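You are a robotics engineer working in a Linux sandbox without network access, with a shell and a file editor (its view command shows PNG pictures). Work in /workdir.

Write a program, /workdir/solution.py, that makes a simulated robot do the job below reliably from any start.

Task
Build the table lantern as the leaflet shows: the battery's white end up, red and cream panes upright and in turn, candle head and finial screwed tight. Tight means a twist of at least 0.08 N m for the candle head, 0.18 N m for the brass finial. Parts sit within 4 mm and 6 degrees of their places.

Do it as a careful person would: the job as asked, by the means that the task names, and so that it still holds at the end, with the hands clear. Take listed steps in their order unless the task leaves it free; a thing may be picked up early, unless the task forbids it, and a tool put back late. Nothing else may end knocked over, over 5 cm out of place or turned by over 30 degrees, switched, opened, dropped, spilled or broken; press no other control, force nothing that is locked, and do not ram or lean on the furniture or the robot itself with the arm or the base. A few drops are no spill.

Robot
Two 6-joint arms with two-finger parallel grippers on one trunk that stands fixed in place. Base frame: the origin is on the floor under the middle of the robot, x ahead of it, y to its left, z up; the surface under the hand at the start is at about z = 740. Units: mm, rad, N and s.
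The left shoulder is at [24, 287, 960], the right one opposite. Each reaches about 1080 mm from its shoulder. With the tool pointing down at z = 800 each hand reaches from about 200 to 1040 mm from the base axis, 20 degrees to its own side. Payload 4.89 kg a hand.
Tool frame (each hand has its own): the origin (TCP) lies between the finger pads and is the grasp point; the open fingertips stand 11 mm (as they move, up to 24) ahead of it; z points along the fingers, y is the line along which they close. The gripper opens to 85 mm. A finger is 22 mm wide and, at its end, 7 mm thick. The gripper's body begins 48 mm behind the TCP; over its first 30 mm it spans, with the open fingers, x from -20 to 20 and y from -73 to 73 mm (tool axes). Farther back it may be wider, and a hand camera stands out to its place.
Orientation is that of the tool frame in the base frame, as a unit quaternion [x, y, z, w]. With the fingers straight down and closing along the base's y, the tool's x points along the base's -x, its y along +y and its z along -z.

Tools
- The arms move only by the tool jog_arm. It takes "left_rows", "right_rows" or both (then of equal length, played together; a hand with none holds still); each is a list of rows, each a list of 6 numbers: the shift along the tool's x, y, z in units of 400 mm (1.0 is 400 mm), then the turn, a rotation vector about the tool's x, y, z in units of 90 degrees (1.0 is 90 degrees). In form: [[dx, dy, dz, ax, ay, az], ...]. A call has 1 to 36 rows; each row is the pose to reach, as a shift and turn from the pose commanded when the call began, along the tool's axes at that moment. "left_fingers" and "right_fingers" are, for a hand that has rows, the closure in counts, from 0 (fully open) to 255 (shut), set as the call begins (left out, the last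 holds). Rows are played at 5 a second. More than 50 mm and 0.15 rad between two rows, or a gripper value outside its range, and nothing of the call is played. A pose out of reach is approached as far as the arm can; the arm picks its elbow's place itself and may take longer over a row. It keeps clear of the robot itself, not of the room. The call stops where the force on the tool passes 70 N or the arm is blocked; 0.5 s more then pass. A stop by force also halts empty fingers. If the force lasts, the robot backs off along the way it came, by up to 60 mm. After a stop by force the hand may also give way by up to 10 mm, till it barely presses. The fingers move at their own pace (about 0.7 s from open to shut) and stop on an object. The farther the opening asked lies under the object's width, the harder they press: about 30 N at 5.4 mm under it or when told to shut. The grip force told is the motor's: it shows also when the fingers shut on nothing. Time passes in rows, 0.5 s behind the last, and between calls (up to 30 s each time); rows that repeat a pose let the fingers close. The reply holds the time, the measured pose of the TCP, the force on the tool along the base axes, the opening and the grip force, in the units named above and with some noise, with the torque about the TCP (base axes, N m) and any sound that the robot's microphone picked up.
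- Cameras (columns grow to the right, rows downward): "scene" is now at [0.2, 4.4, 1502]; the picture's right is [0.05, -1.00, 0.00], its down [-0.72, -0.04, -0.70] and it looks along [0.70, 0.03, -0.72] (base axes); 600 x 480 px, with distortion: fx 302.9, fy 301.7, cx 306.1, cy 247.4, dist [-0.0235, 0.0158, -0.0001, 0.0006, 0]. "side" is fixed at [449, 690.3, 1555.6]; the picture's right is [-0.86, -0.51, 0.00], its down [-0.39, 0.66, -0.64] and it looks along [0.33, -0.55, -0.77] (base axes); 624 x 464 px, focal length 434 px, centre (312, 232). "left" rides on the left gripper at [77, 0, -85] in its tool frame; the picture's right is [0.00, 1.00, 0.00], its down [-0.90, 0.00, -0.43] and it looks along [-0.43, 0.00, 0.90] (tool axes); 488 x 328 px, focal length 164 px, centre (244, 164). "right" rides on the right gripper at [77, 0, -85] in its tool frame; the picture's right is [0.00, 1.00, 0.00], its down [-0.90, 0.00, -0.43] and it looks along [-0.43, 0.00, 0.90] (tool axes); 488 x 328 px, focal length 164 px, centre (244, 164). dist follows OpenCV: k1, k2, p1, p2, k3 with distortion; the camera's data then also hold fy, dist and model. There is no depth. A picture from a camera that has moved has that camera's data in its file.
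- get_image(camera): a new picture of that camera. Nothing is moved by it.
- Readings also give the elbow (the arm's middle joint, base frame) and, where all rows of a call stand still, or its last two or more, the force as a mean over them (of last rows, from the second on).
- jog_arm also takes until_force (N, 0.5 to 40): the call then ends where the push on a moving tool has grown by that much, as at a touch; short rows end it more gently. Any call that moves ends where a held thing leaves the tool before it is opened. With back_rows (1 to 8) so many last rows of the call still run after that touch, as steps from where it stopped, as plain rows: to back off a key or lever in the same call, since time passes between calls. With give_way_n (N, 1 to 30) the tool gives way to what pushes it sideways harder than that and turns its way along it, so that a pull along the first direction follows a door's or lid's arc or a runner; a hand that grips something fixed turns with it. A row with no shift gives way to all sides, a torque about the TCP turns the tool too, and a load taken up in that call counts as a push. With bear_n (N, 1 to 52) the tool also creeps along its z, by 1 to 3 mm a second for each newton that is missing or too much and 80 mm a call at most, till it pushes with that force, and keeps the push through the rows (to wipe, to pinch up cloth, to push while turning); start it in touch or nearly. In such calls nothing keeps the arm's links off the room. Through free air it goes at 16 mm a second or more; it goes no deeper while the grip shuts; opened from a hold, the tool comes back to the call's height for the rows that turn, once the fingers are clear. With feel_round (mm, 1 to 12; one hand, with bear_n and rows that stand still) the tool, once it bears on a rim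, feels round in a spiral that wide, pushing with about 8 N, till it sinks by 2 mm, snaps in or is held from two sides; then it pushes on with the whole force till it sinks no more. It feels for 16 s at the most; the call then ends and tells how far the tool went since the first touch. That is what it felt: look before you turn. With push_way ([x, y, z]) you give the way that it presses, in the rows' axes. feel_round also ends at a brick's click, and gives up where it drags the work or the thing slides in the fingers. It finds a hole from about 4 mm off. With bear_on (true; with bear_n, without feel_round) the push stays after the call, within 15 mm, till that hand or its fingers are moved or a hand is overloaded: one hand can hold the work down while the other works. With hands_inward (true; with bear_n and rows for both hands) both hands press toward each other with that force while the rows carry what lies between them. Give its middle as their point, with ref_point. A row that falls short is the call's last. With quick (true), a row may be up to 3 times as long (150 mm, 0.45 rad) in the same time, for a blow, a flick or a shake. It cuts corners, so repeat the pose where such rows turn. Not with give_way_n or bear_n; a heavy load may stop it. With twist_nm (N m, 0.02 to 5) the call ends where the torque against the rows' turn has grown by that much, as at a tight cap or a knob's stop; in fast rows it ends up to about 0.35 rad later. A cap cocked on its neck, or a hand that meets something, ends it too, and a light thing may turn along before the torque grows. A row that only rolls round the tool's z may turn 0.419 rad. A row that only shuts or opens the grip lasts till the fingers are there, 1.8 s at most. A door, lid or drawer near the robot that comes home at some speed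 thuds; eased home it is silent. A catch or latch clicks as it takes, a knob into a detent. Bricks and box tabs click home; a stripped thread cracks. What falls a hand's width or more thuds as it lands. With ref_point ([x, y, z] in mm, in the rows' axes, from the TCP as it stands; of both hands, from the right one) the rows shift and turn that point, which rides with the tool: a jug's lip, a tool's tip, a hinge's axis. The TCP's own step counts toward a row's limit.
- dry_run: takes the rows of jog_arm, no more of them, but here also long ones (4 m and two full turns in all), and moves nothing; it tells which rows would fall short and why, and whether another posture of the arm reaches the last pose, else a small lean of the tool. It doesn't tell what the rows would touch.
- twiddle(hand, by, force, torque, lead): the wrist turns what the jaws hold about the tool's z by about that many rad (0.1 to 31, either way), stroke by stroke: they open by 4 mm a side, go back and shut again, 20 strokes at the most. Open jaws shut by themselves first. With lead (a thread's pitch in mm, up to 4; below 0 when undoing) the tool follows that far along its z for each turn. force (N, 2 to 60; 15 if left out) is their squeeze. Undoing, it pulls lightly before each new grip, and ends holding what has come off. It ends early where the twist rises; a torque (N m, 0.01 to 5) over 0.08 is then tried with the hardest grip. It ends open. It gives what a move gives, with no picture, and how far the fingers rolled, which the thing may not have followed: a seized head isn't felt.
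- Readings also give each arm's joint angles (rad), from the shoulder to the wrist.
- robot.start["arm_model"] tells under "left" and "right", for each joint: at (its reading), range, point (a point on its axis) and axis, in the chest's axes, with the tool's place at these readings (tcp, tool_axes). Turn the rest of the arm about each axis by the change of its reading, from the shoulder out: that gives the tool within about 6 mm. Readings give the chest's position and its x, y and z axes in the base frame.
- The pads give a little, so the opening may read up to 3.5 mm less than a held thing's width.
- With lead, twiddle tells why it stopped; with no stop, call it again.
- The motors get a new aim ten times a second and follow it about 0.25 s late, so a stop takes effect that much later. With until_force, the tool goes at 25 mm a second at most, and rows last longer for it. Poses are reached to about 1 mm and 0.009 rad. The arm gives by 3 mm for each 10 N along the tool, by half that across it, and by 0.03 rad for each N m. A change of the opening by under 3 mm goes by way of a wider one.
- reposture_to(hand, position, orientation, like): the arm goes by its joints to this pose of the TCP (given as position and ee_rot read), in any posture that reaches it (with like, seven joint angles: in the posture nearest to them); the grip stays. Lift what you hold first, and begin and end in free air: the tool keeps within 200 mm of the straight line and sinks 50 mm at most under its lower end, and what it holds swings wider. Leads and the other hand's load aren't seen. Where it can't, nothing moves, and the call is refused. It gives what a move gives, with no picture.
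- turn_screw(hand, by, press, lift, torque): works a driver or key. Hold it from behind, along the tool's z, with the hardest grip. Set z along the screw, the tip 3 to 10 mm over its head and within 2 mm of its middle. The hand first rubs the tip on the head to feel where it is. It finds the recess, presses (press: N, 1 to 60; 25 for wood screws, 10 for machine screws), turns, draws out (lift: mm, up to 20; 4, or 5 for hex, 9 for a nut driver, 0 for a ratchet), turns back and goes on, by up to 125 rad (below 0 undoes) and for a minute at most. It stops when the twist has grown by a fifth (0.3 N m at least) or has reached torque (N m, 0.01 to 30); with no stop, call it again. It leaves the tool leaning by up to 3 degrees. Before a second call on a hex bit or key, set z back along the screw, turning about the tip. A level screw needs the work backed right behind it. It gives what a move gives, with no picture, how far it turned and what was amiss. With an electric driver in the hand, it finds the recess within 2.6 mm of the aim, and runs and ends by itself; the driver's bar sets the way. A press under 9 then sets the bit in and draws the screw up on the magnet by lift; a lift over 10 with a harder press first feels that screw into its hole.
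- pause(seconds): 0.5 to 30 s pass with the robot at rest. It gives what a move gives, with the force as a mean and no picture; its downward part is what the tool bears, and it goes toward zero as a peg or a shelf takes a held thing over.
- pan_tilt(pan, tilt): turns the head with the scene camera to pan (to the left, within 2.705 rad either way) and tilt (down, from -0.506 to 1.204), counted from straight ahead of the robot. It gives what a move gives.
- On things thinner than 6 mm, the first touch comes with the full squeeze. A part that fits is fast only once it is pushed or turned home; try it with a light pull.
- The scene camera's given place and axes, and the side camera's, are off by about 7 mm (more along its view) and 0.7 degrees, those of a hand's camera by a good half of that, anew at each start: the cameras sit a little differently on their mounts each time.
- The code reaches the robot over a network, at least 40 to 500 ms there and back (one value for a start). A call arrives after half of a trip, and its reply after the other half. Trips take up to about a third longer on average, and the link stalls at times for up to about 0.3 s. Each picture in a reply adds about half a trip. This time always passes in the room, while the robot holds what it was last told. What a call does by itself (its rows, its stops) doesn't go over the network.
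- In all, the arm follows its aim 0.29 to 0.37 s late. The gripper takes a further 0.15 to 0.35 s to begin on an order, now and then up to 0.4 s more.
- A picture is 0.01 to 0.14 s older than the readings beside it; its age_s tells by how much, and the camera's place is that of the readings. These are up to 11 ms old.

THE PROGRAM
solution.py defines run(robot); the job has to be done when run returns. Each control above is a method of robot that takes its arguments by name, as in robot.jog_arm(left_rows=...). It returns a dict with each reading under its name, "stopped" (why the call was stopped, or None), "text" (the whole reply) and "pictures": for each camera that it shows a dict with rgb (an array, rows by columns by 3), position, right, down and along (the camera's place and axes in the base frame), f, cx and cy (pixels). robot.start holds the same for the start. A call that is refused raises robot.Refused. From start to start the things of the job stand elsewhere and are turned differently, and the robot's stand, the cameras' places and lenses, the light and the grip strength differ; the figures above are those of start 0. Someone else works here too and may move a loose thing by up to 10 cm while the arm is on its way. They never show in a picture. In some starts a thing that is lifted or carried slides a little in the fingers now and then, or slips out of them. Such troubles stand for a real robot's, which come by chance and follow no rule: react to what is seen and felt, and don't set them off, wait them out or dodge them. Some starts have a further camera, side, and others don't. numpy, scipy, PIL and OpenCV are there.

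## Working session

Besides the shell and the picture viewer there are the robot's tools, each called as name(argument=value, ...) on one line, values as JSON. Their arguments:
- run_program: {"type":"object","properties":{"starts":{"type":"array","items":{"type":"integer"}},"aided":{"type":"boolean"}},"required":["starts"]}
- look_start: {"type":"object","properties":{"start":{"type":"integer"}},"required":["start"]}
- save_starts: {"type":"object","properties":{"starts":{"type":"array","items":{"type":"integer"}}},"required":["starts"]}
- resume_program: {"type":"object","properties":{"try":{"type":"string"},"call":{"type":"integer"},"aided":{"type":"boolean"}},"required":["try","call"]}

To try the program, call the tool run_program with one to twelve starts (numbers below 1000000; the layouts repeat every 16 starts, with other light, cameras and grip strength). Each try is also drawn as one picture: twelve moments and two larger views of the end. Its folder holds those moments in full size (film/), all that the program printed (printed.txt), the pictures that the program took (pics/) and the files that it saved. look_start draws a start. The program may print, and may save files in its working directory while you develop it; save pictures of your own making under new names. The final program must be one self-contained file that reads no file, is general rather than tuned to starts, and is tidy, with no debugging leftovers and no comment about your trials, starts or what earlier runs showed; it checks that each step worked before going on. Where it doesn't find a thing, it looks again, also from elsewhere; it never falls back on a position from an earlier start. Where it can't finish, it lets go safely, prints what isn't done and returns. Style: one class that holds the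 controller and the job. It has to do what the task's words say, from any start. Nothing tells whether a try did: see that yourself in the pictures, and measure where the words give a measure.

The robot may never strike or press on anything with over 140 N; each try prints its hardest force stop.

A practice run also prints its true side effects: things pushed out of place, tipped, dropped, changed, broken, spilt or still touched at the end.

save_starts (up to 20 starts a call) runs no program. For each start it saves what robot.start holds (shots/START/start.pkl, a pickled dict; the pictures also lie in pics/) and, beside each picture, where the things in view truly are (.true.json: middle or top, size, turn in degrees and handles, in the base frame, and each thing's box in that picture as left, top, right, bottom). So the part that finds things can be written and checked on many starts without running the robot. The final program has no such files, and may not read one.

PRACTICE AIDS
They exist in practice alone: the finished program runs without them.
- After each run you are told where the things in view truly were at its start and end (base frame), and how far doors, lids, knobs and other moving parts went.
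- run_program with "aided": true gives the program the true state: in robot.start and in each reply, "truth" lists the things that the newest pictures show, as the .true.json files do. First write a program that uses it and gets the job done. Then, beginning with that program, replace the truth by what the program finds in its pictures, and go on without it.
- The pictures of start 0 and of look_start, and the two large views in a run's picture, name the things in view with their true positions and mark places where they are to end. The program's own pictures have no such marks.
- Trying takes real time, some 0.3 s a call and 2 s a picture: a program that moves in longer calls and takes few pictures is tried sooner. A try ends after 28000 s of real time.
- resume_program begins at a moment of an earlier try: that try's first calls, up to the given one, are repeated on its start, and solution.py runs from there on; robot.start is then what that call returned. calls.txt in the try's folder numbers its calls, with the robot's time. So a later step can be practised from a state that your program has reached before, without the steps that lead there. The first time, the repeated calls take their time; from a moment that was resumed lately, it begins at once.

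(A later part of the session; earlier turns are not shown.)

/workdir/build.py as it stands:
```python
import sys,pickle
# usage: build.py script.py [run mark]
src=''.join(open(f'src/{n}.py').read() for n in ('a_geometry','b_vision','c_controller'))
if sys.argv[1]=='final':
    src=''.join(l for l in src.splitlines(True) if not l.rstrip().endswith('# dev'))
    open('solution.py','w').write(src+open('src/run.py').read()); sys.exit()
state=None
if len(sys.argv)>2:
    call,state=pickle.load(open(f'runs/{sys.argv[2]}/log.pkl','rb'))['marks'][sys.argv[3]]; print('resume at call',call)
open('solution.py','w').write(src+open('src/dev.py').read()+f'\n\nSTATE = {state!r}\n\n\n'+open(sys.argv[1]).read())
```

```bash
cd /workdir; cat src/dev.py src/run.py full.py lg.py ev.py
```

```text
import pickle, base64, zlib, traceback, time
np.set_printoptions(suppress=True, linewidth=200, precision=2)


LOG = open('log.txt', 'w', buffering=1)
_print = print


def print(*words, file=None):
    _print(*words, file=LOG)
    if file is None:
        _print(*words)


def P(p):
    return f"({p[0,3]:.1f},{p[1,3]:.1f},{p[2,3]:.1f} y{yaw_of(p):.1f} l{lean_of(p):.1f})"


class Dev(LanternBuilder):
    def __init__(self, robot):
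        self.panes = None; self.prepared = False; self.calls = 0; self.shots = []; self.marks = {}
        LanternBuilder.__init__(self, robot)

    def note(self, *words):
        print(f"[{self.calls}]", *[(f"{P(w.pose)} s{w.support:.2f} n{w.seen:.0f}" if isinstance(w, Record) else w) for w in words], file=LOG)

    def call(self, control, **arguments):
        self.calls += 1
        reply = LanternBuilder.call(self, control, **arguments)
        extra = [l for l in reply['text'].split('\n') if l.strip() and not l.startswith(('left_', 'right_', 'time_s', 'chest', 'head pan', 'left joints', 'right joints', 'truth'))]
        if reply.get('stopped') or control != 'jog_arm' or any('sound' in l.lower() or 'heard' in l.lower() for l in extra):
            self.note('    <', control, ' | '.join(extra).replace('the force on the tool changed by as much as was asked; the commanded pose now lies on the row\'s line, as far along as the tool got', 'touch')[:400])
        return reply

    def look(self, hand):
        self.calls += 1
        reply = self.robot.get_image(camera=hand)
        view = make_view(reply["pictures"][hand], self.lenses[hand], self.opening(hand))
        if self.held and self.held.hand == hand:
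            self.set_pose(self.held.part, view.tool @ self.held.pose)
        self.shots.append(dict(truth=reply.get('truth'), call=self.calls, hand=hand, told=view.told, f=view.f, centre=view.centre, opening=self.opening(hand),
                               error=self.lenses[hand].error.copy(), white=self.lenses[hand].white,
                               held=self.held and (self.name(self.held.part), self.held.hand, self.held.pose.copy()),
                               parts={n: (p.kind, p.pose.copy(), p.frame and self.name(p.frame)) for n, p in self.parts.items()}))
        return view

    def persist(self, step, part, place):
        if step == self.install and part.frame is self.parts["base"]:
            return
        LanternBuilder.persist(self, step, part, place)
        if step == self.install:
            self.mark(self.name(part))

    def sort_panes(self):
        self.panes = self.panes or LanternBuilder.sort_panes(self)
        return self.panes

    def prepare(self):
        if not self.prepared:
            LanternBuilder.prepare(self)
            self.prepared = True
            self.mark("cal")

    def name(self, part):
        return next(n for n, p in self.parts.items() if p is part)

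    def mark(self, tag):
        state = {k: v for k, v in vars(self).items() if k not in ('robot', 'readings', 'shots', 'marks', 'overview')}
        self.marks[tag] = (self.calls, base64.b64encode(zlib.compress(pickle.dumps(state))).decode())
        self.note('MARK', tag, 't', self.readings['time_s'])

    def restore(self, blob):
        vars(self).update(pickle.loads(zlib.decompress(base64.b64decode(blob))))
        self.overview = []
        self.aim = {hand: self.tool(hand) for hand in HANDS}

    def dump(self):
        pickle.dump(dict(shots=self.shots, marks=self.marks), open('log.pkl', 'wb'))


def run(robot):
    b = Dev(robot)
    if STATE:
        b.restore(STATE)
    try:
        script(b)
        print('DONE', b.calls, 'cpu', round(time.process_time()))
    except Exception:
        print(traceback.format_exc(), file=LOG); print('FAILED', b.calls, traceback.format_exc().strip().split('\n')[-1])
    b.dump()


def run(robot):
    LanternBuilder(robot).work()
def script(b):
    b.work()
import sys,glob,re
# lg.py run : condensed log
for r in sorted(glob.glob(f'/workdir/runs/{sys.argv[1]}*')):
    print('==',r); L=open(r+'/log.txt').read().split('\n'); out=[]
    for l in L:
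        m=re.search(r'in hand (\S+) (\S+) \[(.*?)\]',l)
        if m and (abs(float(m[1]))>1.6 or float(m[2])<0.6): out.append(l[:150])
        m=re.search(r'track .* s(\S+) n(\d+) \[\s*(\S+)\s+(\S+)\s*\]',l)
        if m and int(m[2])>0 and (float(m[1])<0.6 or abs(float(m[3]))>6 or abs(float(m[4]))>6): out.append(l)
        m=re.search(r'DOWN .*? (\d+) (True|False)',l)
        if m and m[1]!='0': out.append(l)
        m=re.search(r"SEATED .* s(\S+) n",l)
        if m and float(m[1])<0.8: out.append(l)
        if re.search(r'again|FOUND|SQUARE|Not fin|FAILED|DONE|left the tool|sound|calibrated|park |site |NOTE|blocked|70 N|not done',l): out.append(l[:220])
    print('\n'.join(out))
import sys,glob,pickle
for r in sorted(glob.glob(f'/workdir/runs/{sys.argv[1]}*')):
    S=pickle.load(open(r+'/log.pkl','rb'))['shots']; t=S[-1]['truth']
    if len(sys.argv)>2: print(t); break
    print(r[-12:],[(x['name'].replace('lantern ',''),x.get('tilt')) for x in t if x.get('tilt',0)>1.5], len(t))
```

```bash
cd /workdir; python3 build.py s7.py && python3 -c "import solution"
```

```text
(no output)
```

run_program(starts=[39,40,41,42,43,44,45,46,47,48,49,50], aided=true)

```text
start 39: the program ran to its end; ended at 2454 s after 1013 calls; force stops 0; side effects: lantern candle on the floor; picture: runs/026_start39/film.png
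truly, at the start (base frame, mm): lantern base middle [803.0, 101.0, 772.0], turned -90.0 degrees; lantern post middle [797.0, 391.0, 817.0], turned -171.0 degrees; red lantern pane middle [845.0, -106.0, 808.0], turned -2.0 degrees; lantern post middle [809.0, 322.0, 817.0], turned -171.0 degrees; cream lantern pane middle [841.0, -211.0, 808.0], turned -2.0 degrees; lantern post middle [820.0, 253.0, 817.0], turned -171.0 degrees; red lantern pane middle [844.0, -141.0, 808.0], turned -2.0 degrees; lantern post middle [851.0, 400.0, 817.0], turned -171.0 degrees; cream lantern pane middle [840.0, -246.0, 808.0], turned -2.0 degrees; lantern post middle [862.0, 331.0, 817.0], turned -171.0 degrees; red lantern pane middle [843.0, -176.0, 808.0], turned -2.0 degrees; lantern post middle [874.0, 262.0, 817.0], turned -171.0 degrees; cream lantern pane middle [839.0, -281.0, 808.0], turned -2.0 degrees; blue battery middle [762.0, 592.0, 764.0], turned -9.0 degrees; frosted chimney middle [642.0, 105.0, 790.0], turned -32.0 degrees; lantern crown middle [633.0, 340.0, 779.0], turned -90.0 degrees
truly, at the end (base frame, mm): lantern base middle [691.0, 30.0, 772.0], turned -84.0 degrees; lantern post middle [683.0, 100.0, 821.0], turned 95.0 degrees; red lantern pane middle [752.0, 36.0, 828.0], turned 95.0 degrees; lantern post middle [748.0, 71.0, 821.0], turned 35.0 degrees; cream lantern pane middle [716.0, 87.0, 828.0], turned -25.0 degrees; lantern post middle [754.0, 2.0, 821.0], turned -24.0 degrees; red lantern pane middle [654.0, 81.0, 828.0], turned 36.0 degrees; lantern post middle [588.0, 211.0, 811.0], turned 107.0 degrees; cream lantern pane middle [629.0, 24.0, 828.0], turned 97.0 degrees; lantern post middle [634.0, -11.0, 821.0], turned -145.0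 degrees; red lantern pane middle [665.0, -27.0, 829.0], turned -25.0 degrees; lantern post middle [626.0, 59.0, 821.0], turned 155.0 degrees; cream lantern pane middle [726.0, -22.0, 828.0], turned 36.0 degrees; blue battery middle [691.0, 30.0, 797.0], turned -64.0 degrees; frosted chimney middle [690.0, 30.0, 816.0], turned -42.0 degrees; lantern crown middle [690.0, 32.0, 921.0], turned -146.0 degrees
the finial has moved; looking again
the candle head was dropped on purpose; looking again
no hand can take the candle head as it lies; looking again
GAVE UP candle head the candle head was not found
the post was dropped on purpose; looking again
the post does not go into its place; looking again
GAVE UP post 5 the post was not found
the pane was dropped on purpose; looking again
the pane was dropped on purpose; looking again
the roof was dropped on purpose; looking again
The lantern is built.
DONE 1013 cpu 463

start 40: the program ran to its end; ended at 1965 s after 777 calls; force stops 0; side effects: none; picture: runs/026_start40/film.png
truly, at the start (base frame, mm): lantern base middle [754.0, 200.0, 772.0], turned -91.0 degrees; lantern post middle [827.0, 516.0, 817.0], turned -174.0 degrees; red lantern pane middle [788.0, 45.0, 808.0], turned 2.0 degrees; lantern post middle [834.0, 446.0, 817.0], turned -174.0 degrees; cream lantern pane middle [792.0, -60.0, 808.0], turned 2.0 degrees; lantern post middle [841.0, 377.0, 817.0], turned -174.0 degrees; red lantern pane middle [789.0, 10.0, 808.0], turned 2.0 degrees; lantern post middle [881.0, 521.0, 817.0], turned -174.0 degrees; cream lantern pane middle [793.0, -95.0, 808.0], turned 2.0 degrees; lantern post middle [888.0, 452.0, 817.0], turned -174.0 degrees; red lantern pane middle [790.0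, -25.0, 808.0], turned 2.0 degrees; lantern post middle [895.0, 382.0, 817.0], turned -174.0 degrees; cream lantern pane middle [794.0, -130.0, 808.0], turned 2.0 degrees; blue battery middle [1021.0, 486.0, 764.0], turned 55.0 degrees; frosted chimney middle [637.0, 50.0, 790.0], turned -101.0 degrees; lantern crown middle [695.0, 436.0, 779.0], turned -89.0 degrees
truly, at the end (base frame, mm): lantern base middle [644.0, 105.0, 772.0], turned -84.0 degrees; lantern post middle [637.0, 174.0, 821.0], turned 94.0 degrees; red lantern pane middle [706.0, 111.0, 828.0], turned -84.0 degrees; lantern post middle [701.0, 146.0, 821.0], turned 35.0 degrees; cream lantern pane middle [670.0, 161.0, 828.0], turned -24.0 degrees; lantern post middle [708.0, 76.0, 821.0], turned -24.0 degrees; red lantern pane middle [764.0, 86.0, 762.0], turned 2.0 degrees; lantern post middle [651.0, 35.0, 821.0], turned -84.0 degrees; cream lantern pane middle [581.0, 99.0, 828.0], turned 96.0 degrees; lantern post middle [586.0, 63.0, 821.0], turned -144.0 degrees; red lantern pane middle [618.0, 47.0, 828.0], turned -24.0 degrees; lantern post middle [579.0, 134.0, 821.0], turned 155.0 degrees; cream lantern pane middle [802.0, -128.0, 813.0], turned 2.0 degrees; blue battery middle [644.0, 105.0, 797.0], turned 75.0 degrees; frosted chimney middle [644.0, 105.0, 816.0], turned -81.0 degrees; lantern crown middle [689.0, 380.0, 773.0], turned 149.0 degrees
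the candle head was dropped on purpose; looking again
the post was dropped on purpose; looking again
the pane was dropped on purpose; looking again
no hand can take the pane as it lies; looking again
no hand can take the pane as it lies; looking again
no hand can take the pane as it lies; looking again
no hand can take the pane as it lies; looking again
no hand can take the pane as it lies; looking again
no hand can take the pane as it lies; looking again
GAVE UP pane 1 the pane could not be handled
the pane was dropped on purpose; looking again
no hand can take the pane as it lies; looking again
GAVE UP pane 5 the pane was not found
the crown was dropped on purpose; looking again
Not finished: the crown was not found. Not set in: 2 x pane, 1 x crown, 1 x roof, 1 x finial.
DONE 777 cpu 349

start 41: the program ran to its end; ended at 2622 s after 934 calls; force stops 0; side effects: none; picture: runs/026_start41/film.png
truly, at the start (base frame, mm): lantern base middle [810.0, 191.0, 772.0], turned -62.0 degrees; lantern post middle [846.0, 522.0, 817.0], turned 173.0 degrees; red lantern pane middle [868.0, 6.0, 808.0], turned 2.0 degrees; lantern post middle [838.0, 452.0, 817.0], turned 173.0 degrees; cream lantern pane middle [871.0, -99.0, 808.0], turned 2.0 degrees; lantern post middle [830.0, 383.0, 817.0], turned 173.0 degrees; red lantern pane middle [869.0, -29.0, 808.0], turned 2.0 degrees; lantern post middle [900.0, 516.0, 817.0], turned 173.0 degrees; cream lantern pane middle [872.0, -134.0, 808.0], turned 2.0 degrees; lantern post middle [892.0, 446.0, 817.0], turned 173.0 degrees; red lantern pane middle [870.0, -64.0, 808.0], turned 2.0 degrees; lantern post middle [884.0, 377.0, 817.0], turned 173.0 degrees; cream lantern pane middle [873.0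, -169.0, 808.0], turned 2.0 degrees; blue battery middle [758.0, 464.0, 764.0], turned 142.0 degrees; frosted chimney middle [596.0, 217.0, 790.0], turned 108.0 degrees; lantern crown middle [639.0, 454.0, 779.0], turned 84.0 degrees
truly, at the end (base frame, mm): lantern base middle [655.0, -35.0, 772.0], turned -86.0 degrees; lantern post middle [651.0, 35.0, 821.0], turned 94.0 degrees; red lantern pane middle [717.0, -32.0, 828.0], turned -87.0 degrees; lantern post middle [714.0, 3.0, 821.0], turned 33.0 degrees; cream lantern pane middle [684.0, 20.0, 828.0], turned -27.0 degrees; lantern post middle [718.0, -66.0, 821.0], turned -27.0 degrees; red lantern pane middle [621.0, 17.0, 828.0], turned 33.0 degrees; lantern post middle [659.0, -106.0, 821.0], turned -87.0 degrees; cream lantern pane middle [593.0, -39.0, 828.0], turned 94.0 degrees; lantern post middle [597.0, -74.0, 821.0], turned -146.0 degrees; red lantern pane middle [628.0, -92.0, 828.0], turned -26.0 degrees; lantern post middle [592.0, -5.0, 821.0], turned 154.0 degrees; cream lantern pane middle [960.0, -136.0, 758.0], turned -90.0 degrees; blue battery middle [655.0, -36.0, 797.0], turned 103.0 degrees; frosted chimney middle [655.0, -35.0, 816.0], turned 82.0 degrees; lantern crown middle [656.0, -36.0, 921.0], turned 34.0 degrees
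the candle head was dropped on purpose; looking again
no hand can take the candle head as it lies; looking again
GAVE UP candle head the candle head was not found
the post was dropped on purpose; looking again
the pane was dropped on purpose; looking again
the pane was dropped on purpose; looking again
no hand can take the pane as it lies; looking again
no hand can take the pane as it lies; looking again
no hand can take the pane as it lies; looking again
no hand can take the pane as it lies; looking again
no hand can take the pane as it lies; looking again
no hand can take the pane as it lies; looking again
GAVE UP pane 5 the pane could not be handled
the crown was dropped on purpose; looking again
The lantern is built.
DONE 934 cpu 403

start 42: the program ran to its end; ended at 2638 s after 1032 calls; force stops 0; side effects: none; picture: runs/026_start42/film.png
truly, at the start (base frame, mm): lantern base middle [766.0, 60.0, 772.0], turned 172.0 degrees; lantern post middle [744.0, 357.0, 817.0], turned -171.0 degrees; red lantern pane middle [802.0, -96.0, 808.0], turned 2.0 degrees; lantern post middle [755.0, 288.0, 817.0], turned -171.0 degrees; cream lantern pane middle [805.0, -201.0, 808.0], turned 2.0 degrees; lantern post middle [765.0, 219.0, 817.0], turned -171.0 degrees; red lantern pane middle [803.0, -131.0, 808.0], turned 2.0 degrees; lantern post middle [797.0, 365.0, 817.0], turned -171.0 degrees; cream lantern pane middle [806.0, -236.0, 808.0], turned 2.0 degrees; lantern post middle [808.0, 296.0, 817.0], turned -171.0 degrees; red lantern pane middle [804.0, -166.0, 808.0], turned 2.0 degrees; lantern post middle [819.0, 227.0, 817.0], turned -171.0 degrees; cream lantern pane middle [807.0, -271.0, 808.0], turned 2.0 degrees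; blue battery middle [780.0, 495.0, 764.0], turned 7.0 degrees; frosted chimney middle [557.0, -65.0, 790.0], turned -109.0 degrees; lantern crown middle [593.0, 301.0, 779.0], turned -11.0 degrees
truly, at the end (base frame, mm): lantern base middle [690.0, 29.0, 772.0], turned 156.0 degrees; lantern post middle [681.0, 96.0, 821.0], turned 96.0 degrees; red lantern pane middle [810.0, 19.0, 742.0], turned 7.0 degrees; lantern post middle [747.0, 67.0, 821.0], turned 36.0 degrees; cream lantern pane middle [713.0, 83.0, 828.0], turned -24.0 degrees; lantern post middle [753.0, 0.0, 821.0], turned -24.0 degrees; red lantern pane middle [726.0, -22.0, 828.0], turned 37.0 degrees; lantern post middle [697.0, -41.0, 821.0], turned -84.0 degrees; cream lantern pane middle [627.0, 23.0, 828.0], turned -83.0 degrees; lantern post middle [633.0, -12.0, 821.0], turned -144.0 degrees; red lantern pane middle [664.0, -28.0, 828.0], turned -23.0 degrees; lantern post middle [844.0, 223.0, 814.0], turned 166.0 degrees; cream lantern pane middle [807.0, -270.0, 808.0], turned 2.0 degrees; blue battery middle [690.0, 28.0, 797.0], turned -33.0 degrees; frosted chimney middle [689.0, 28.0, 816.0], turned -103.0 degrees; lantern crown middle [690.0, 27.0, 921.0], turned -27.0 degrees
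the candle head was dropped on purpose; looking again
no hand can take the candle head as it lies; looking again
GAVE UP candle head the candle head was not found
the post was dropped on purpose; looking again
the post was missed; looking again
the post was missed; looking again
the post was missed; looking again
the post was missed; looking again
the post was missed; looking again
the post was missed; looking again
the post was missed; looking again
GAVE UP post 3 the post could not be handled
the pane was dropped on purpose; looking again
no hand can take the pane as it lies; looking again
GAVE UP pane 0 the pane was not found
the pane was dropped on purpose; looking again
the crown has moved; looking again
the crown was dropped on purpose; looking again
The lantern is built.
DONE 1032 cpu 448

start 43: the program ran to its end; ended at 2628 s after 908 calls; force stops 0; side effects: lantern candle on the floor; picture: runs/026_start43/film.png
truly, at the start (base frame, mm): lantern base middle [871.0, 56.0, 772.0], turned -168.0 degrees; lantern post middle [891.0, 420.0, 817.0], turned 166.0 degrees; red lantern pane middle [931.0, -141.0, 808.0], turned -3.0 degrees; lantern post middle [873.0, 352.0, 817.0], turned 166.0 degrees; cream lantern pane middle [926.0, -246.0, 808.0], turned -3.0 degrees; lantern post middle [856.0, 284.0, 817.0], turned 166.0 degrees; red lantern pane middle [929.0, -176.0, 808.0], turned -3.0 degrees; lantern post middle [943.0, 406.0, 817.0], turned 166.0 degrees; cream lantern pane middle [924.0, -281.0, 808.0], turned -3.0 degrees; lantern post middle [926.0, 339.0, 817.0], turned 166.0 degrees; red lantern pane middle [927.0, -211.0, 808.0], turned -3.0 degrees; lantern post middle [908.0, 271.0, 817.0], turned 166.0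 degrees; cream lantern pane middle [922.0, -316.0, 808.0], turned -3.0 degrees; blue battery middle [731.0, 525.0, 764.0], turned 29.0 degrees; frosted chimney middle [694.0, -100.0, 790.0], turned 36.0 degrees; lantern crown middle [724.0, 297.0, 779.0], turned -89.0 degrees
truly, at the end (base frame, mm): lantern base middle [714.0, 39.0, 772.0], turned -145.0 degrees; lantern post middle [650.0, 68.0, 821.0], turned 155.0 degrees; red lantern pane middle [895.0, -141.0, 808.0], turned -3.0 degrees; lantern post middle [706.0, 108.0, 821.0], turned 95.0 degrees; cream lantern pane middle [889.0, -243.0, 808.0], turned -3.0 degrees; lantern post middle [772.0, 80.0, 821.0], turned 35.0 degrees; red lantern pane middle [892.0, -173.0, 808.0], turned -3.0 degrees; lantern post middle [1008.0, 421.0, 750.0], turned 151.0 degrees; cream lantern pane middle [886.0, -281.0, 808.0], turned -3.0 degrees; lantern post middle [721.0, -30.0, 821.0], turned -85.0 degrees; red lantern pane middle [892.0, -203.0, 808.0], turned -3.0 degrees; lantern post middle [662.0, -3.0, 821.0], turned -145.0 degrees; cream lantern pane middle [885.0, -309.0, 808.0], turned -3.0 degrees; blue battery middle [714.0, 40.0, 797.0], turned 19.0 degrees; frosted chimney middle [714.0, 39.0, 816.0], turned 41.0 degrees; lantern crown middle [715.0, 40.0, 922.0], turned -146.0 degrees
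looking again
no hand can take the pane as it lies; looking again
no hand can take the pane as it lies; looking again
no hand can take the pane as it lies; looking again
no hand can take the pane as it lies; looking again
no hand can take the pane as it lies; looking again
no hand can take the pane as it lies; looking again
GAVE UP pane 0 the pane could not be handled
no hand can take the pane as it lies; looking again
no hand can take the pane as it lies; looking again
no hand can take the pane as it lies; looking again
no hand can take the pane as it lies; looking again
no hand can take the pane as it lies; looking again
no hand can take the pane as it lies; looking again
no hand can take the pane as it lies; looking again
GAVE UP pane 1 the pane could not be handled
no hand can take the pane as it lies; looking again
no hand can take the pane as it lies; looking again
no hand can take the pane as it lies; looking again
no hand can take the pane as it lies; looking again
no hand can take the pane as it lies; looking again
no hand can take the pane as it lies; looking again
no hand can take the pane as it lies; looking again
GAVE UP pane 2 the pane could not be handled
no hand can take the pane as it lies; looking again
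no hand can take the pane as it lies; looking again
no hand can take the pane as it lies; looking again
no hand can take the pane as it lies; looking again
no hand can take the pane as it lies; looking again
no hand can take the pane as it lies; looking again
no hand can take the pane as it lies; looking again
GAVE UP pane 3 the pane could not be handled
the pane was dropped on purpose; looking again
no hand can take the pane as it lies; looking again
no hand can take the pane as it lies; looking again
no hand can take the pane as it lies; looking again
no hand can take the pane as it lies; looking again
no hand can take the pane as it lies; looking again
no hand can take the pane as it lies; looking again
GAVE UP pane 4 the pane could not be handled
the pane has moved; looking again
the pane has moved; looking again
the fingers met something at the pane; looking again
the fingers met something at the pane; looking again
the fingers met something at the pane; looking again
the fingers met something at the pane; looking again
the fingers met something at the pane; looking again
GAVE UP pane 5 the pane could not be handled
the roof has moved; looking again
the roof was dropped on purpose; looking again
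The lantern is built.
DONE 908 cpu 688

start 44: the program ran to its end; ended at 1937 s after 796 calls; force stops 0; side effects: none; picture: runs/026_start44/film.png
truly, at the start (base frame, mm): lantern base middle [774.0, 234.0, 772.0], turned 3.0 degrees; lantern post middle [769.0, 618.0, 817.0], turned -179.0 degrees; red lantern pane middle [779.0, 32.0, 808.0], turned 17.0 degrees; lantern post middle [769.0, 548.0, 817.0], turned -179.0 degrees; cream lantern pane middle [809.0, -68.0, 808.0], turned 17.0 degrees; lantern post middle [770.0, 478.0, 817.0], turned -179.0 degrees; red lantern pane middle [789.0, -1.0, 808.0], turned 17.0 degrees; lantern post middle [823.0, 619.0, 817.0], turned -179.0 degrees; cream lantern pane middle [820.0, -102.0, 808.0], turned 17.0 degrees; lantern post middle [823.0, 549.0, 817.0], turned -179.0 degrees; red lantern pane middle [799.0, -35.0, 808.0], turned 17.0 degrees; lantern post middle [824.0, 479.0, 817.0], turned -179.0 degrees; cream lantern pane middle [830.0, -135.0, 808.0], turned 17.0 degrees; blue battery middle [832.0, 378.0, 764.0], turned -76.0 degrees; frosted chimney middle [621.0, 163.0, 790.0], turned -70.0 degrees; lantern crown middle [598.0, 465.0, 779.0], turned -88.0 degrees
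truly, at the end (base frame, mm): lantern base middle [625.0, 20.0, 772.0], turned -35.0 degrees; lantern post middle [630.0, 94.0, 821.0], turned 84.0 degrees; red lantern pane middle [688.0, 14.0, 828.0], turned 84.0 degrees; lantern post middle [689.0, 49.0, 821.0], turned 25.0 degrees; cream lantern pane middle [560.0, 26.0, 828.0], turned 83.0 degrees; lantern post middle [683.0, -20.0, 821.0], turned -35.0 degrees; red lantern pane middle [597.0, 81.0, 828.0], turned 25.0 degrees; lantern post middle [618.0, -50.0, 821.0], turned -95.0 degrees; cream lantern pane middle [652.0, -37.0, 828.0], turned 25.0 degrees; lantern post middle [558.0, -8.0, 821.0], turned -155.0 degrees; red lantern pane middle [589.0, -32.0, 828.0], turned -35.0 degrees; lantern post middle [566.0, 64.0, 821.0], turned 145.0 degrees; cream lantern pane middle [829.0, -134.0, 808.0], turned 17.0 degrees; blue battery middle [625.0, 21.0, 797.0], turned -141.0 degrees; frosted chimney middle [626.0, 20.0, 816.0], turned -76.0 degrees; lantern crown middle [563.0, 276.0, 773.0], turned 170.0 degrees
the post was dropped on purpose; looking again
the pane was dropped on purpose; looking again
the pane was missed; looking again
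the pane was missed; looking again
the pane was missed; looking again
the pane was missed; looking again
the pane was missed; looking again
the pane was missed; looking again
the pane was missed; looking again
GAVE UP pane 0 the pane could not be handled
the crown was dropped on purpose; looking again
Not finished: the crown was not found. Not set in: 1 x pane, 1 x crown, 1 x roof, 1 x finial.
DONE 796 cpu 256

start 45: the program ran to its end; ended at 3311 s after 1218 calls; force stops 0; side effects: lantern candle on the floor; picture: runs/026_start45/film.png
truly, at the start (base frame, mm): lantern base middle [790.0, 136.0, 772.0], turned 158.0 degrees; lantern post middle [834.0, 437.0, 817.0], turned -178.0 degrees; red lantern pane middle [888.0, -42.0, 808.0], turned -16.0 degrees; lantern post middle [837.0, 367.0, 817.0], turned -178.0 degrees; cream lantern pane middle [859.0, -143.0, 808.0], turned -16.0 degrees; lantern post middle [840.0, 297.0, 817.0], turned -178.0 degrees; red lantern pane middle [878.0, -76.0, 808.0], turned -16.0 degrees; lantern post middle [888.0, 440.0, 817.0], turned -178.0 degrees; cream lantern pane middle [850.0, -177.0, 808.0], turned -16.0 degrees; lantern post middle [891.0, 370.0, 817.0], turned -178.0 degrees; red lantern pane middle [869.0, -110.0, 808.0], turned -16.0 degrees; lantern post middle [894.0, 300.0, 817.0], turned -178.0 degrees; cream lantern pane middle [840.0, -211.0, 808.0], turned -16.0 degrees; blue battery middle [968.0, 458.0, 764.0], turned -47.0 degrees; frosted chimney middle [626.0, 87.0, 790.0], turned 2.0 degrees; lantern crown middle [677.0, 403.0, 779.0], turned -79.0 degrees
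truly, at the end (base frame, mm): lantern base middle [699.0, 30.0, 772.0], turned 155.0 degrees; lantern post middle [696.0, 98.0, 821.0], turned 95.0 degrees; red lantern pane middle [816.0, 23.0, 759.0], turned 48.0 degrees; lantern post middle [757.0, 71.0, 821.0], turned 35.0 degrees; cream lantern pane middle [737.0, -301.0, 770.0], turned 89.0 degrees; lantern post middle [762.0, 5.0, 821.0], turned -25.0 degrees; red lantern pane middle [666.0, 78.0, 828.0], turned 36.0 degrees; lantern post middle [705.0, -37.0, 821.0], turned -84.0 degrees; cream lantern pane middle [858.0, -114.0, 770.0], turned -18.0 degrees; lantern post middle [641.0, -8.0, 821.0], turned -144.0 degrees; red lantern pane middle [672.0, -24.0, 829.0], turned -24.0 degrees; lantern post middle [637.0, 56.0, 821.0], turned 155.0 degrees; cream lantern pane middle [734.0, -17.0, 828.0], turned 36.0 degrees; blue battery middle [700.0, 30.0, 797.0], turned -35.0 degrees; frosted chimney middle [700.0, 31.0, 816.0], turned -8.0 degrees; lantern crown middle [700.0, 31.0, 922.0], turned -88.0 degrees
the candle head was dropped on purpose; looking again
no hand can take the candle head as it lies; looking again
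GAVE UP candle head the candle head was not found
the post was dropped on purpose; looking again
the pane was dropped on purpose; looking again
no hand can take the pane as it lies; looking again
no hand can take the pane as it lies; looking again
no hand can take the pane as it lies; looking again
no hand can take the pane as it lies; looking again
GAVE UP pane 0 the pane was not found
the pane does not go into its place; looking again
the pane slipped out of the fingers; looking again
GAVE UP pane 3 the pane was not found
the pane was dropped on purpose; looking again
GAVE UP pane 4 the pane was not found
the roof was dropped on purpose; looking again
The lantern is built.
DONE 1218 cpu 551

start 46: the program ran to its end; ended at 2206 s after 929 calls; force stops 0; side effects: none; picture: runs/026_start46/film.png
truly, at the start (base frame, mm): lantern base middle [840.0, 106.0, 772.0], turned 176.0 degrees; lantern post middle [887.0, 418.0, 817.0], turned -177.0 degrees; red lantern pane middle [936.0, -95.0, 808.0], turned -12.0 degrees; lantern post middle [890.0, 348.0, 817.0], turned -177.0 degrees; cream lantern pane middle [915.0, -198.0, 808.0], turned -12.0 degrees; lantern post middle [894.0, 278.0, 817.0], turned -177.0 degrees; red lantern pane middle [929.0, -130.0, 808.0], turned -12.0 degrees; lantern post middle [941.0, 420.0, 817.0], turned -177.0 degrees; cream lantern pane middle [907.0, -232.0, 808.0], turned -12.0 degrees; lantern post middle [944.0, 350.0, 817.0], turned -177.0 degrees; red lantern pane middle [922.0, -164.0, 808.0], turned -12.0 degrees; lantern post middle [948.0, 280.0, 817.0], turned -177.0 degrees; cream lantern pane middle [900.0, -267.0, 808.0], turned -12.0 degrees; blue battery middle [677.0, 555.0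, 764.0], turned 98.0 degrees; frosted chimney middle [632.0, 155.0, 790.0], turned -96.0 degrees; lantern crown middle [728.0, 363.0, 779.0], turned 179.0 degrees
truly, at the end (base frame, mm): lantern base middle [703.0, 33.0, 772.0], turned 148.0 degrees; lantern post middle [705.0, 104.0, 821.0], turned 88.0 degrees; red lantern pane middle [765.0, 30.0, 828.0], turned 87.0 degrees; lantern post middle [765.0, 66.0, 821.0], turned 27.0 degrees; cream lantern pane middle [736.0, 86.0, 828.0], turned -33.0 degrees; lantern post middle [761.0, -4.0, 821.0], turned -33.0 degrees; red lantern pane middle [674.0, 89.0, 828.0], turned 28.0 degrees; lantern post middle [701.0, -35.0, 821.0], turned -92.0 degrees; cream lantern pane middle [640.0, 36.0, 828.0], turned 89.0 degrees; lantern post middle [641.0, 1.0, 821.0], turned -151.0 degrees; red lantern pane middle [671.0, -19.0, 829.0], turned -31.0 degrees; lantern post middle [643.0, 71.0, 821.0], turned 148.0 degrees; cream lantern pane middle [850.0, -193.0, 742.0], turned -12.0 degrees; blue battery middle [702.0, 33.0, 797.0], turned 49.0 degrees; frosted chimney middle [703.0, 33.0, 816.0], turned -98.0 degrees; lantern crown middle [702.0, 34.0, 921.0], turned 146.0 degrees
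the post was dropped on purpose; looking again
the pane was dropped on purpose; looking again
the pane was dropped on purpose; looking again
GAVE UP pane 5 the pane was not found
the roof was dropped on purpose; looking again
the fingers met something at the finial; looking again
the finial was dropped on purpose; looking again
The lantern is built.
DONE 929 cpu 312

start 47: the program ran to its end; ended at 2105 s after 802 calls; force stops 0; side effects: none; picture: runs/026_start47/film.png
truly, at the start (base frame, mm): lantern base middle [771.0, 184.0, 772.0], turned -177.0 degrees; lantern post middle [815.0, 508.0, 817.0], turned -175.0 degrees; red lantern pane middle [794.0, 58.0, 808.0], turned 4.0 degrees; lantern post middle [821.0, 439.0, 817.0], turned -175.0 degrees; cream lantern pane middle [801.0, -47.0, 808.0], turned 4.0 degrees; lantern post middle [826.0, 369.0, 817.0], turned -175.0 degrees; red lantern pane middle [796.0, 23.0, 808.0], turned 4.0 degrees; lantern post middle [869.0, 513.0, 817.0], turned -175.0 degrees; cream lantern pane middle [804.0, -82.0, 808.0], turned 4.0 degrees; lantern post middle [875.0, 443.0, 817.0], turned -175.0 degrees; red lantern pane middle [799.0, -12.0, 808.0], turned 4.0 degrees; lantern post middle [880.0, 373.0, 817.0], turned -175.0 degrees; cream lantern pane middle [806.0, -117.0, 808.0], turned 4.0 degrees; blue battery middle [634.0, 534.0, 764.0], turned -97.0 degrees; frosted chimney middle [618.0, 68.0, 790.0], turned -68.0 degrees; lantern crown middle [665.0, 382.0, 779.0], turned -174.0 degrees
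truly, at the end (base frame, mm): lantern base middle [639.0, 90.0, 772.0], turned 147.0 degrees; lantern post middle [644.0, 161.0, 821.0], turned 85.0 degrees; red lantern pane middle [701.0, 86.0, 828.0], turned -95.0 degrees; lantern post middle [702.0, 122.0, 821.0], turned 25.0 degrees; cream lantern pane middle [675.0, 142.0, 828.0], turned -34.0 degrees; lantern post middle [697.0, 52.0, 821.0], turned -33.0 degrees; red lantern pane middle [612.0, 146.0, 828.0], turned 26.0 degrees; lantern post middle [635.0, 21.0, 821.0], turned -94.0 degrees; cream lantern pane middle [577.0, 94.0, 828.0], turned 87.0 degrees; lantern post middle [577.0, 59.0, 821.0], turned -153.0 degrees; red lantern pane middle [605.0, 39.0, 829.0], turned -33.0 degrees; lantern post middle [581.0, 129.0, 821.0], turned 147.0 degrees; cream lantern pane middle [541.0, -26.0, 742.0], turned -69.0 degrees; blue battery middle [639.0, 90.0, 797.0], turned -171.0 degrees; frosted chimney middle [640.0, 90.0, 816.0], turned -57.0 degrees; lantern crown middle [640.0, 92.0, 921.0], turned 146.0 degrees
the post was dropped on purpose; looking again
the pane was dropped on purpose; looking again
the pane was dropped on purpose; looking again
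no hand can take the pane as it lies; looking again
no hand can take the pane as it lies; looking again
no hand can take the pane as it lies; looking again
no hand can take the pane as it lies; looking again
no hand can take the pane as it lies; looking again
no hand can take the pane as it lies; looking again
GAVE UP pane 5 the pane could not be handled
the crown was dropped on purpose; looking again
the finial slipped out of the fingers; looking again
The lantern is built.
DONE 802 cpu 340

start 48: the program ran to its end; ended at 2442 s after 879 calls; force stops 0; side effects: none; picture: runs/026_start48/film.png
truly, at the start (base frame, mm): lantern base middle [824.0, 188.0, 772.0], turned 15.0 degrees; lantern post middle [831.0, 492.0, 817.0], turned 179.0 degrees; red lantern pane middle [857.0, 36.0, 808.0], turned -2.0 degrees; lantern post middle [829.0, 422.0, 817.0], turned 179.0 degrees; cream lantern pane middle [853.0, -69.0, 808.0], turned -2.0 degrees; lantern post middle [828.0, 352.0, 817.0], turned 179.0 degrees; red lantern pane middle [856.0, 1.0, 808.0], turned -2.0 degrees; lantern post middle [885.0, 490.0, 817.0], turned 179.0 degrees; cream lantern pane middle [852.0, -104.0, 808.0], turned -2.0 degrees; lantern post middle [883.0, 420.0, 817.0], turned 179.0 degrees; red lantern pane middle [855.0, -34.0, 808.0], turned -2.0 degrees; lantern post middle [882.0, 350.0, 817.0], turned 179.0 degrees; cream lantern pane middle [851.0, -139.0, 808.0], turned -2.0 degrees; blue battery middle [986.0, 447.0, 764.0], turned -65.0 degrees; frosted chimney middle [614.0, 111.0, 790.0], turned 4.0 degrees; lantern crown middle [652.0, 407.0, 779.0], turned -94.0 degrees
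truly, at the end (base frame, mm): lantern base middle [665.0, -20.0, 772.0], turned -30.0 degrees; lantern post middle [665.0, 50.0, 821.0], turned 90.0 degrees; red lantern pane middle [696.0, -74.0, 828.0], turned -148.0 degrees; lantern post middle [725.0, 14.0, 821.0], turned 31.0 degrees; cream lantern pane middle [696.0, 33.0, 828.0], turned -31.0 degrees; lantern post middle [725.0, -54.0, 821.0], turned -29.0 degrees; red lantern pane middle [633.0, 33.0, 828.0], turned 30.0 degrees; lantern post middle [665.0, -90.0, 821.0], turned -90.0 degrees; cream lantern pane middle [603.0, -21.0, 828.0], turned 90.0 degrees; lantern post middle [604.0, -56.0, 821.0], turned -149.0 degrees; red lantern pane middle [634.0, -75.0, 828.0], turned -29.0 degrees; lantern post middle [604.0, 15.0, 821.0], turned 150.0 degrees; cream lantern pane middle [923.0, -101.0, 761.0], turned -99.0 degrees; blue battery middle [665.0, -21.0, 797.0], turned -51.0 degrees; frosted chimney middle [665.0, -21.0, 816.0], turned 3.0 degrees; lantern crown middle [663.0, -21.0, 921.0], turned -151.0 degrees
the candle head was dropped on purpose; looking again
the post was dropped on purpose; looking again
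the pane was dropped on purpose; looking again
no hand can take the pane as it lies; looking again
no hand can take the pane as it lies; looking again
no hand can take the pane as it lies; looking again
no hand can take the pane as it lies; looking again
no hand can take the pane as it lies; looking again
no hand can take the pane as it lies; looking again
GAVE UP pane 0 the pane could not be handled
the pane was dropped on purpose; looking again
the roof was dropped on purpose; looking again
the finial has moved; looking again
The lantern is built.
DONE 879 cpu 368

start 49: the program ran to its end; ended at 2399 s after 902 calls; force stops 0; side effects: none; picture: runs/026_start49/film.png
truly, at the start (base frame, mm): lantern base middle [664.0, 50.0, 772.0], turned 105.0 degrees; lantern post middle [796.0, 359.0, 817.0], turned 172.0 degrees; red lantern pane middle [800.0, -130.0, 808.0], turned 10.0 degrees; lantern post middle [786.0, 290.0, 817.0], turned 172.0 degrees; cream lantern pane middle [818.0, -233.0, 808.0], turned 10.0 degrees; lantern post middle [775.0, 220.0, 817.0], turned 172.0 degrees; red lantern pane middle [806.0, -164.0, 808.0], turned 10.0 degrees; lantern post middle [849.0, 351.0, 817.0], turned 172.0 degrees; cream lantern pane middle [824.0, -267.0, 808.0], turned 10.0 degrees; lantern post middle [839.0, 282.0, 817.0], turned 172.0 degrees; red lantern pane middle [812.0, -199.0, 808.0], turned 10.0 degrees; lantern post middle [829.0, 212.0, 817.0], turned 172.0 degrees; cream lantern pane middle [830.0, -302.0, 808.0], turned 10.0 degrees; blue battery middle [749.0, 432.0, 764.0], turned 3.0 degrees; frosted chimney middle [598.0, -125.0, 790.0], turned 60.0 degrees; lantern crown middle [603.0, 286.0, 779.0],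 turned -177.0 degrees
truly, at the end (base frame, mm): lantern base middle [665.0, 46.0, 772.0], turned 97.0 degrees; lantern post middle [658.0, 116.0, 821.0], turned 97.0 degrees; red lantern pane middle [726.0, 54.0, 828.0], turned 98.0 degrees; lantern post middle [719.0, 88.0, 821.0], turned 37.0 degrees; cream lantern pane middle [685.0, 75.0, 828.0], turned -33.0 degrees; lantern post middle [729.0, 19.0, 821.0], turned -23.0 degrees; red lantern pane middle [629.0, 96.0, 829.0], turned 37.0 degrees; lantern post middle [673.0, -23.0, 821.0], turned -83.0 degrees; cream lantern pane middle [605.0, 39.0, 828.0], turned 99.0 degrees; lantern post middle [611.0, 4.0, 821.0], turned -143.0 degrees; red lantern pane middle [662.0, -148.0, 742.0], turned 99.0 degrees; lantern post middle [601.0, 73.0, 821.0], turned 158.0 degrees; cream lantern pane middle [702.0, -3.0, 828.0], turned 37.0 degrees; blue battery middle [665.0, 47.0, 797.0], turned -81.0 degrees; frosted chimney middle [665.0, 47.0, 816.0], turned 68.0 degrees; lantern crown middle [665.0, 46.0, 921.0], turned 153.0 degrees
the candle head was dropped on purpose; looking again
GAVE UP candle head the candle head was not found
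the post was dropped on purpose; looking again
the pane was dropped on purpose; looking again
GAVE UP pane 2 the pane was not found
the pane was dropped on purpose; looking again
GAVE UP pane 3 the pane was not found
the roof was dropped on purpose; looking again
The lantern is built.
DONE 902 cpu 393

start 50: the program ran to its end; ended at 2616 s after 988 calls; force stops 0; side effects: lantern crown is still touched; picture: runs/026_start50/film.png
truly, at the start (base frame, mm): lantern base middle [836.0, 143.0, 772.0], turned -92.0 degrees; lantern post middle [870.0, 507.0, 817.0], turned 179.0 degrees; red lantern pane middle [924.0, -12.0, 808.0], turned -3.0 degrees; lantern post middle [869.0, 437.0, 817.0], turned 179.0 degrees; cream lantern pane middle [918.0, -117.0, 808.0], turned -3.0 degrees; lantern post middle [868.0, 367.0, 817.0], turned 179.0 degrees; red lantern pane middle [922.0, -47.0, 808.0], turned -3.0 degrees; lantern post middle [924.0, 506.0, 817.0], turned 179.0 degrees; cream lantern pane middle [917.0, -152.0, 808.0], turned -3.0 degrees; lantern post middle [923.0, 436.0, 817.0], turned 179.0 degrees; red lantern pane middle [920.0, -82.0, 808.0], turned -3.0 degrees; lantern post middle [922.0, 366.0, 817.0], turned 179.0 degrees; cream lantern pane middle [915.0, -186.0, 808.0], turned -3.0 degrees; blue battery middle [596.0, 182.0, 764.0], turned 72.0 degrees; frosted chimney middle [699.0, 228.0, 790.0], turned -69.0 degrees; lantern crown middle [706.0, 383.0, 779.0], turned -99.0 degrees
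truly, at the end (base frame, mm): lantern base middle [700.0, 50.0, 772.0], turned -84.0 degrees; lantern post middle [635.0, 78.0, 821.0], turned 156.0 degrees; red lantern pane middle [930.0, 34.0, 808.0], turned -5.0 degrees; lantern post middle [692.0, 120.0, 821.0], turned 96.0 degrees; cream lantern pane middle [920.0, -70.0, 808.0], turned -5.0 degrees; lantern post middle [756.0, 91.0, 821.0], turned 36.0 degrees; red lantern pane middle [926.0, -1.0, 808.0], turned -5.0 degrees; lantern post middle [764.0, 22.0, 821.0], turned -24.0 degrees; cream lantern pane middle [916.0, -98.0, 808.0], turned -5.0 degrees; lantern post middle [707.0, -20.0, 821.0], turned -84.0 degrees; red lantern pane middle [880.0, 112.0, 742.0], turned -99.0 degrees; lantern post middle [643.0, 9.0, 821.0], turned -144.0 degrees; cream lantern pane middle [913.0, -132.0, 808.0], turned -5.0 degrees; blue battery middle [700.0, 51.0, 797.0], turned 61.0 degrees; frosted chimney middle [699.0, 50.0, 816.0], turned -78.0 degrees; lantern crown middle [698.0, 53.0, 931.0], turned -144.0 degrees
gain
the fingers met something at the pane; looking again
the fingers met something at the pane; looking again
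the fingers met something at the pane; looking again
the fingers met something at the pane; looking again
the fingers met something at the pane; looking again
the fingers met something at the pane; looking again
GAVE UP pane 1 the pane could not be handled
the fingers met something at the pane; looking again
the fingers met something at the pane; looking again
no hand can take the pane as it lies; looking again
no hand can take the pane as it lies; looking again
no hand can take the pane as it lies; looking again
no hand can take the pane as it lies; looking again
no hand can take the pane as it lies; looking again
GAVE UP pane 2 the pane could not be handled
no hand can take the pane as it lies; looking again
no hand can take the pane as it lies; looking again
no hand can take the pane as it lies; looking again
no hand can take the pane as it lies; looking again
no hand can take the pane as it lies; looking again
no hand can take the pane as it lies; looking again
no hand can take the pane as it lies; looking again
GAVE UP pane 3 the pane could not be handled
the fingers met something at the pane; looking again
the pane was dropped on purpose; looking again
no hand can take the pane as it lies; looking again
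no hand can take the pane as it lies; looking again
no hand can take the pane as it lies; looking again
no hand can take the pane as it lies; looking again
no hand can take the pane as it lies; looking again
GAVE UP pane 4 the pane could not be handled
the pane was missed; looking again
the pane was missed; looking again
the pane was missed; looking again
the pane was missed; looking again
the pane was missed; looking again
the pane was missed; looking again
the pane was missed; looking again
GAVE UP pane 5 the pane could not be handled
the crown does not go into its place; looking again
there is no room for the crown on the table; looking again
there is no room for the crown on the table; looking again
there is no room for the crown on the table; looking again
there is no room for the crown on the table; looking again
there is no room for the crown on the table; looking again
there is no room for the crown on the table; looking again
Not finished: the crown could not be handled. Not set in: 1 x candle head, 6 x pane, 1 x crown, 1 x roof, 1 x finial.
The hands could not be parked: there is no room for the crown on the table.
DONE 988 cpu 550
```

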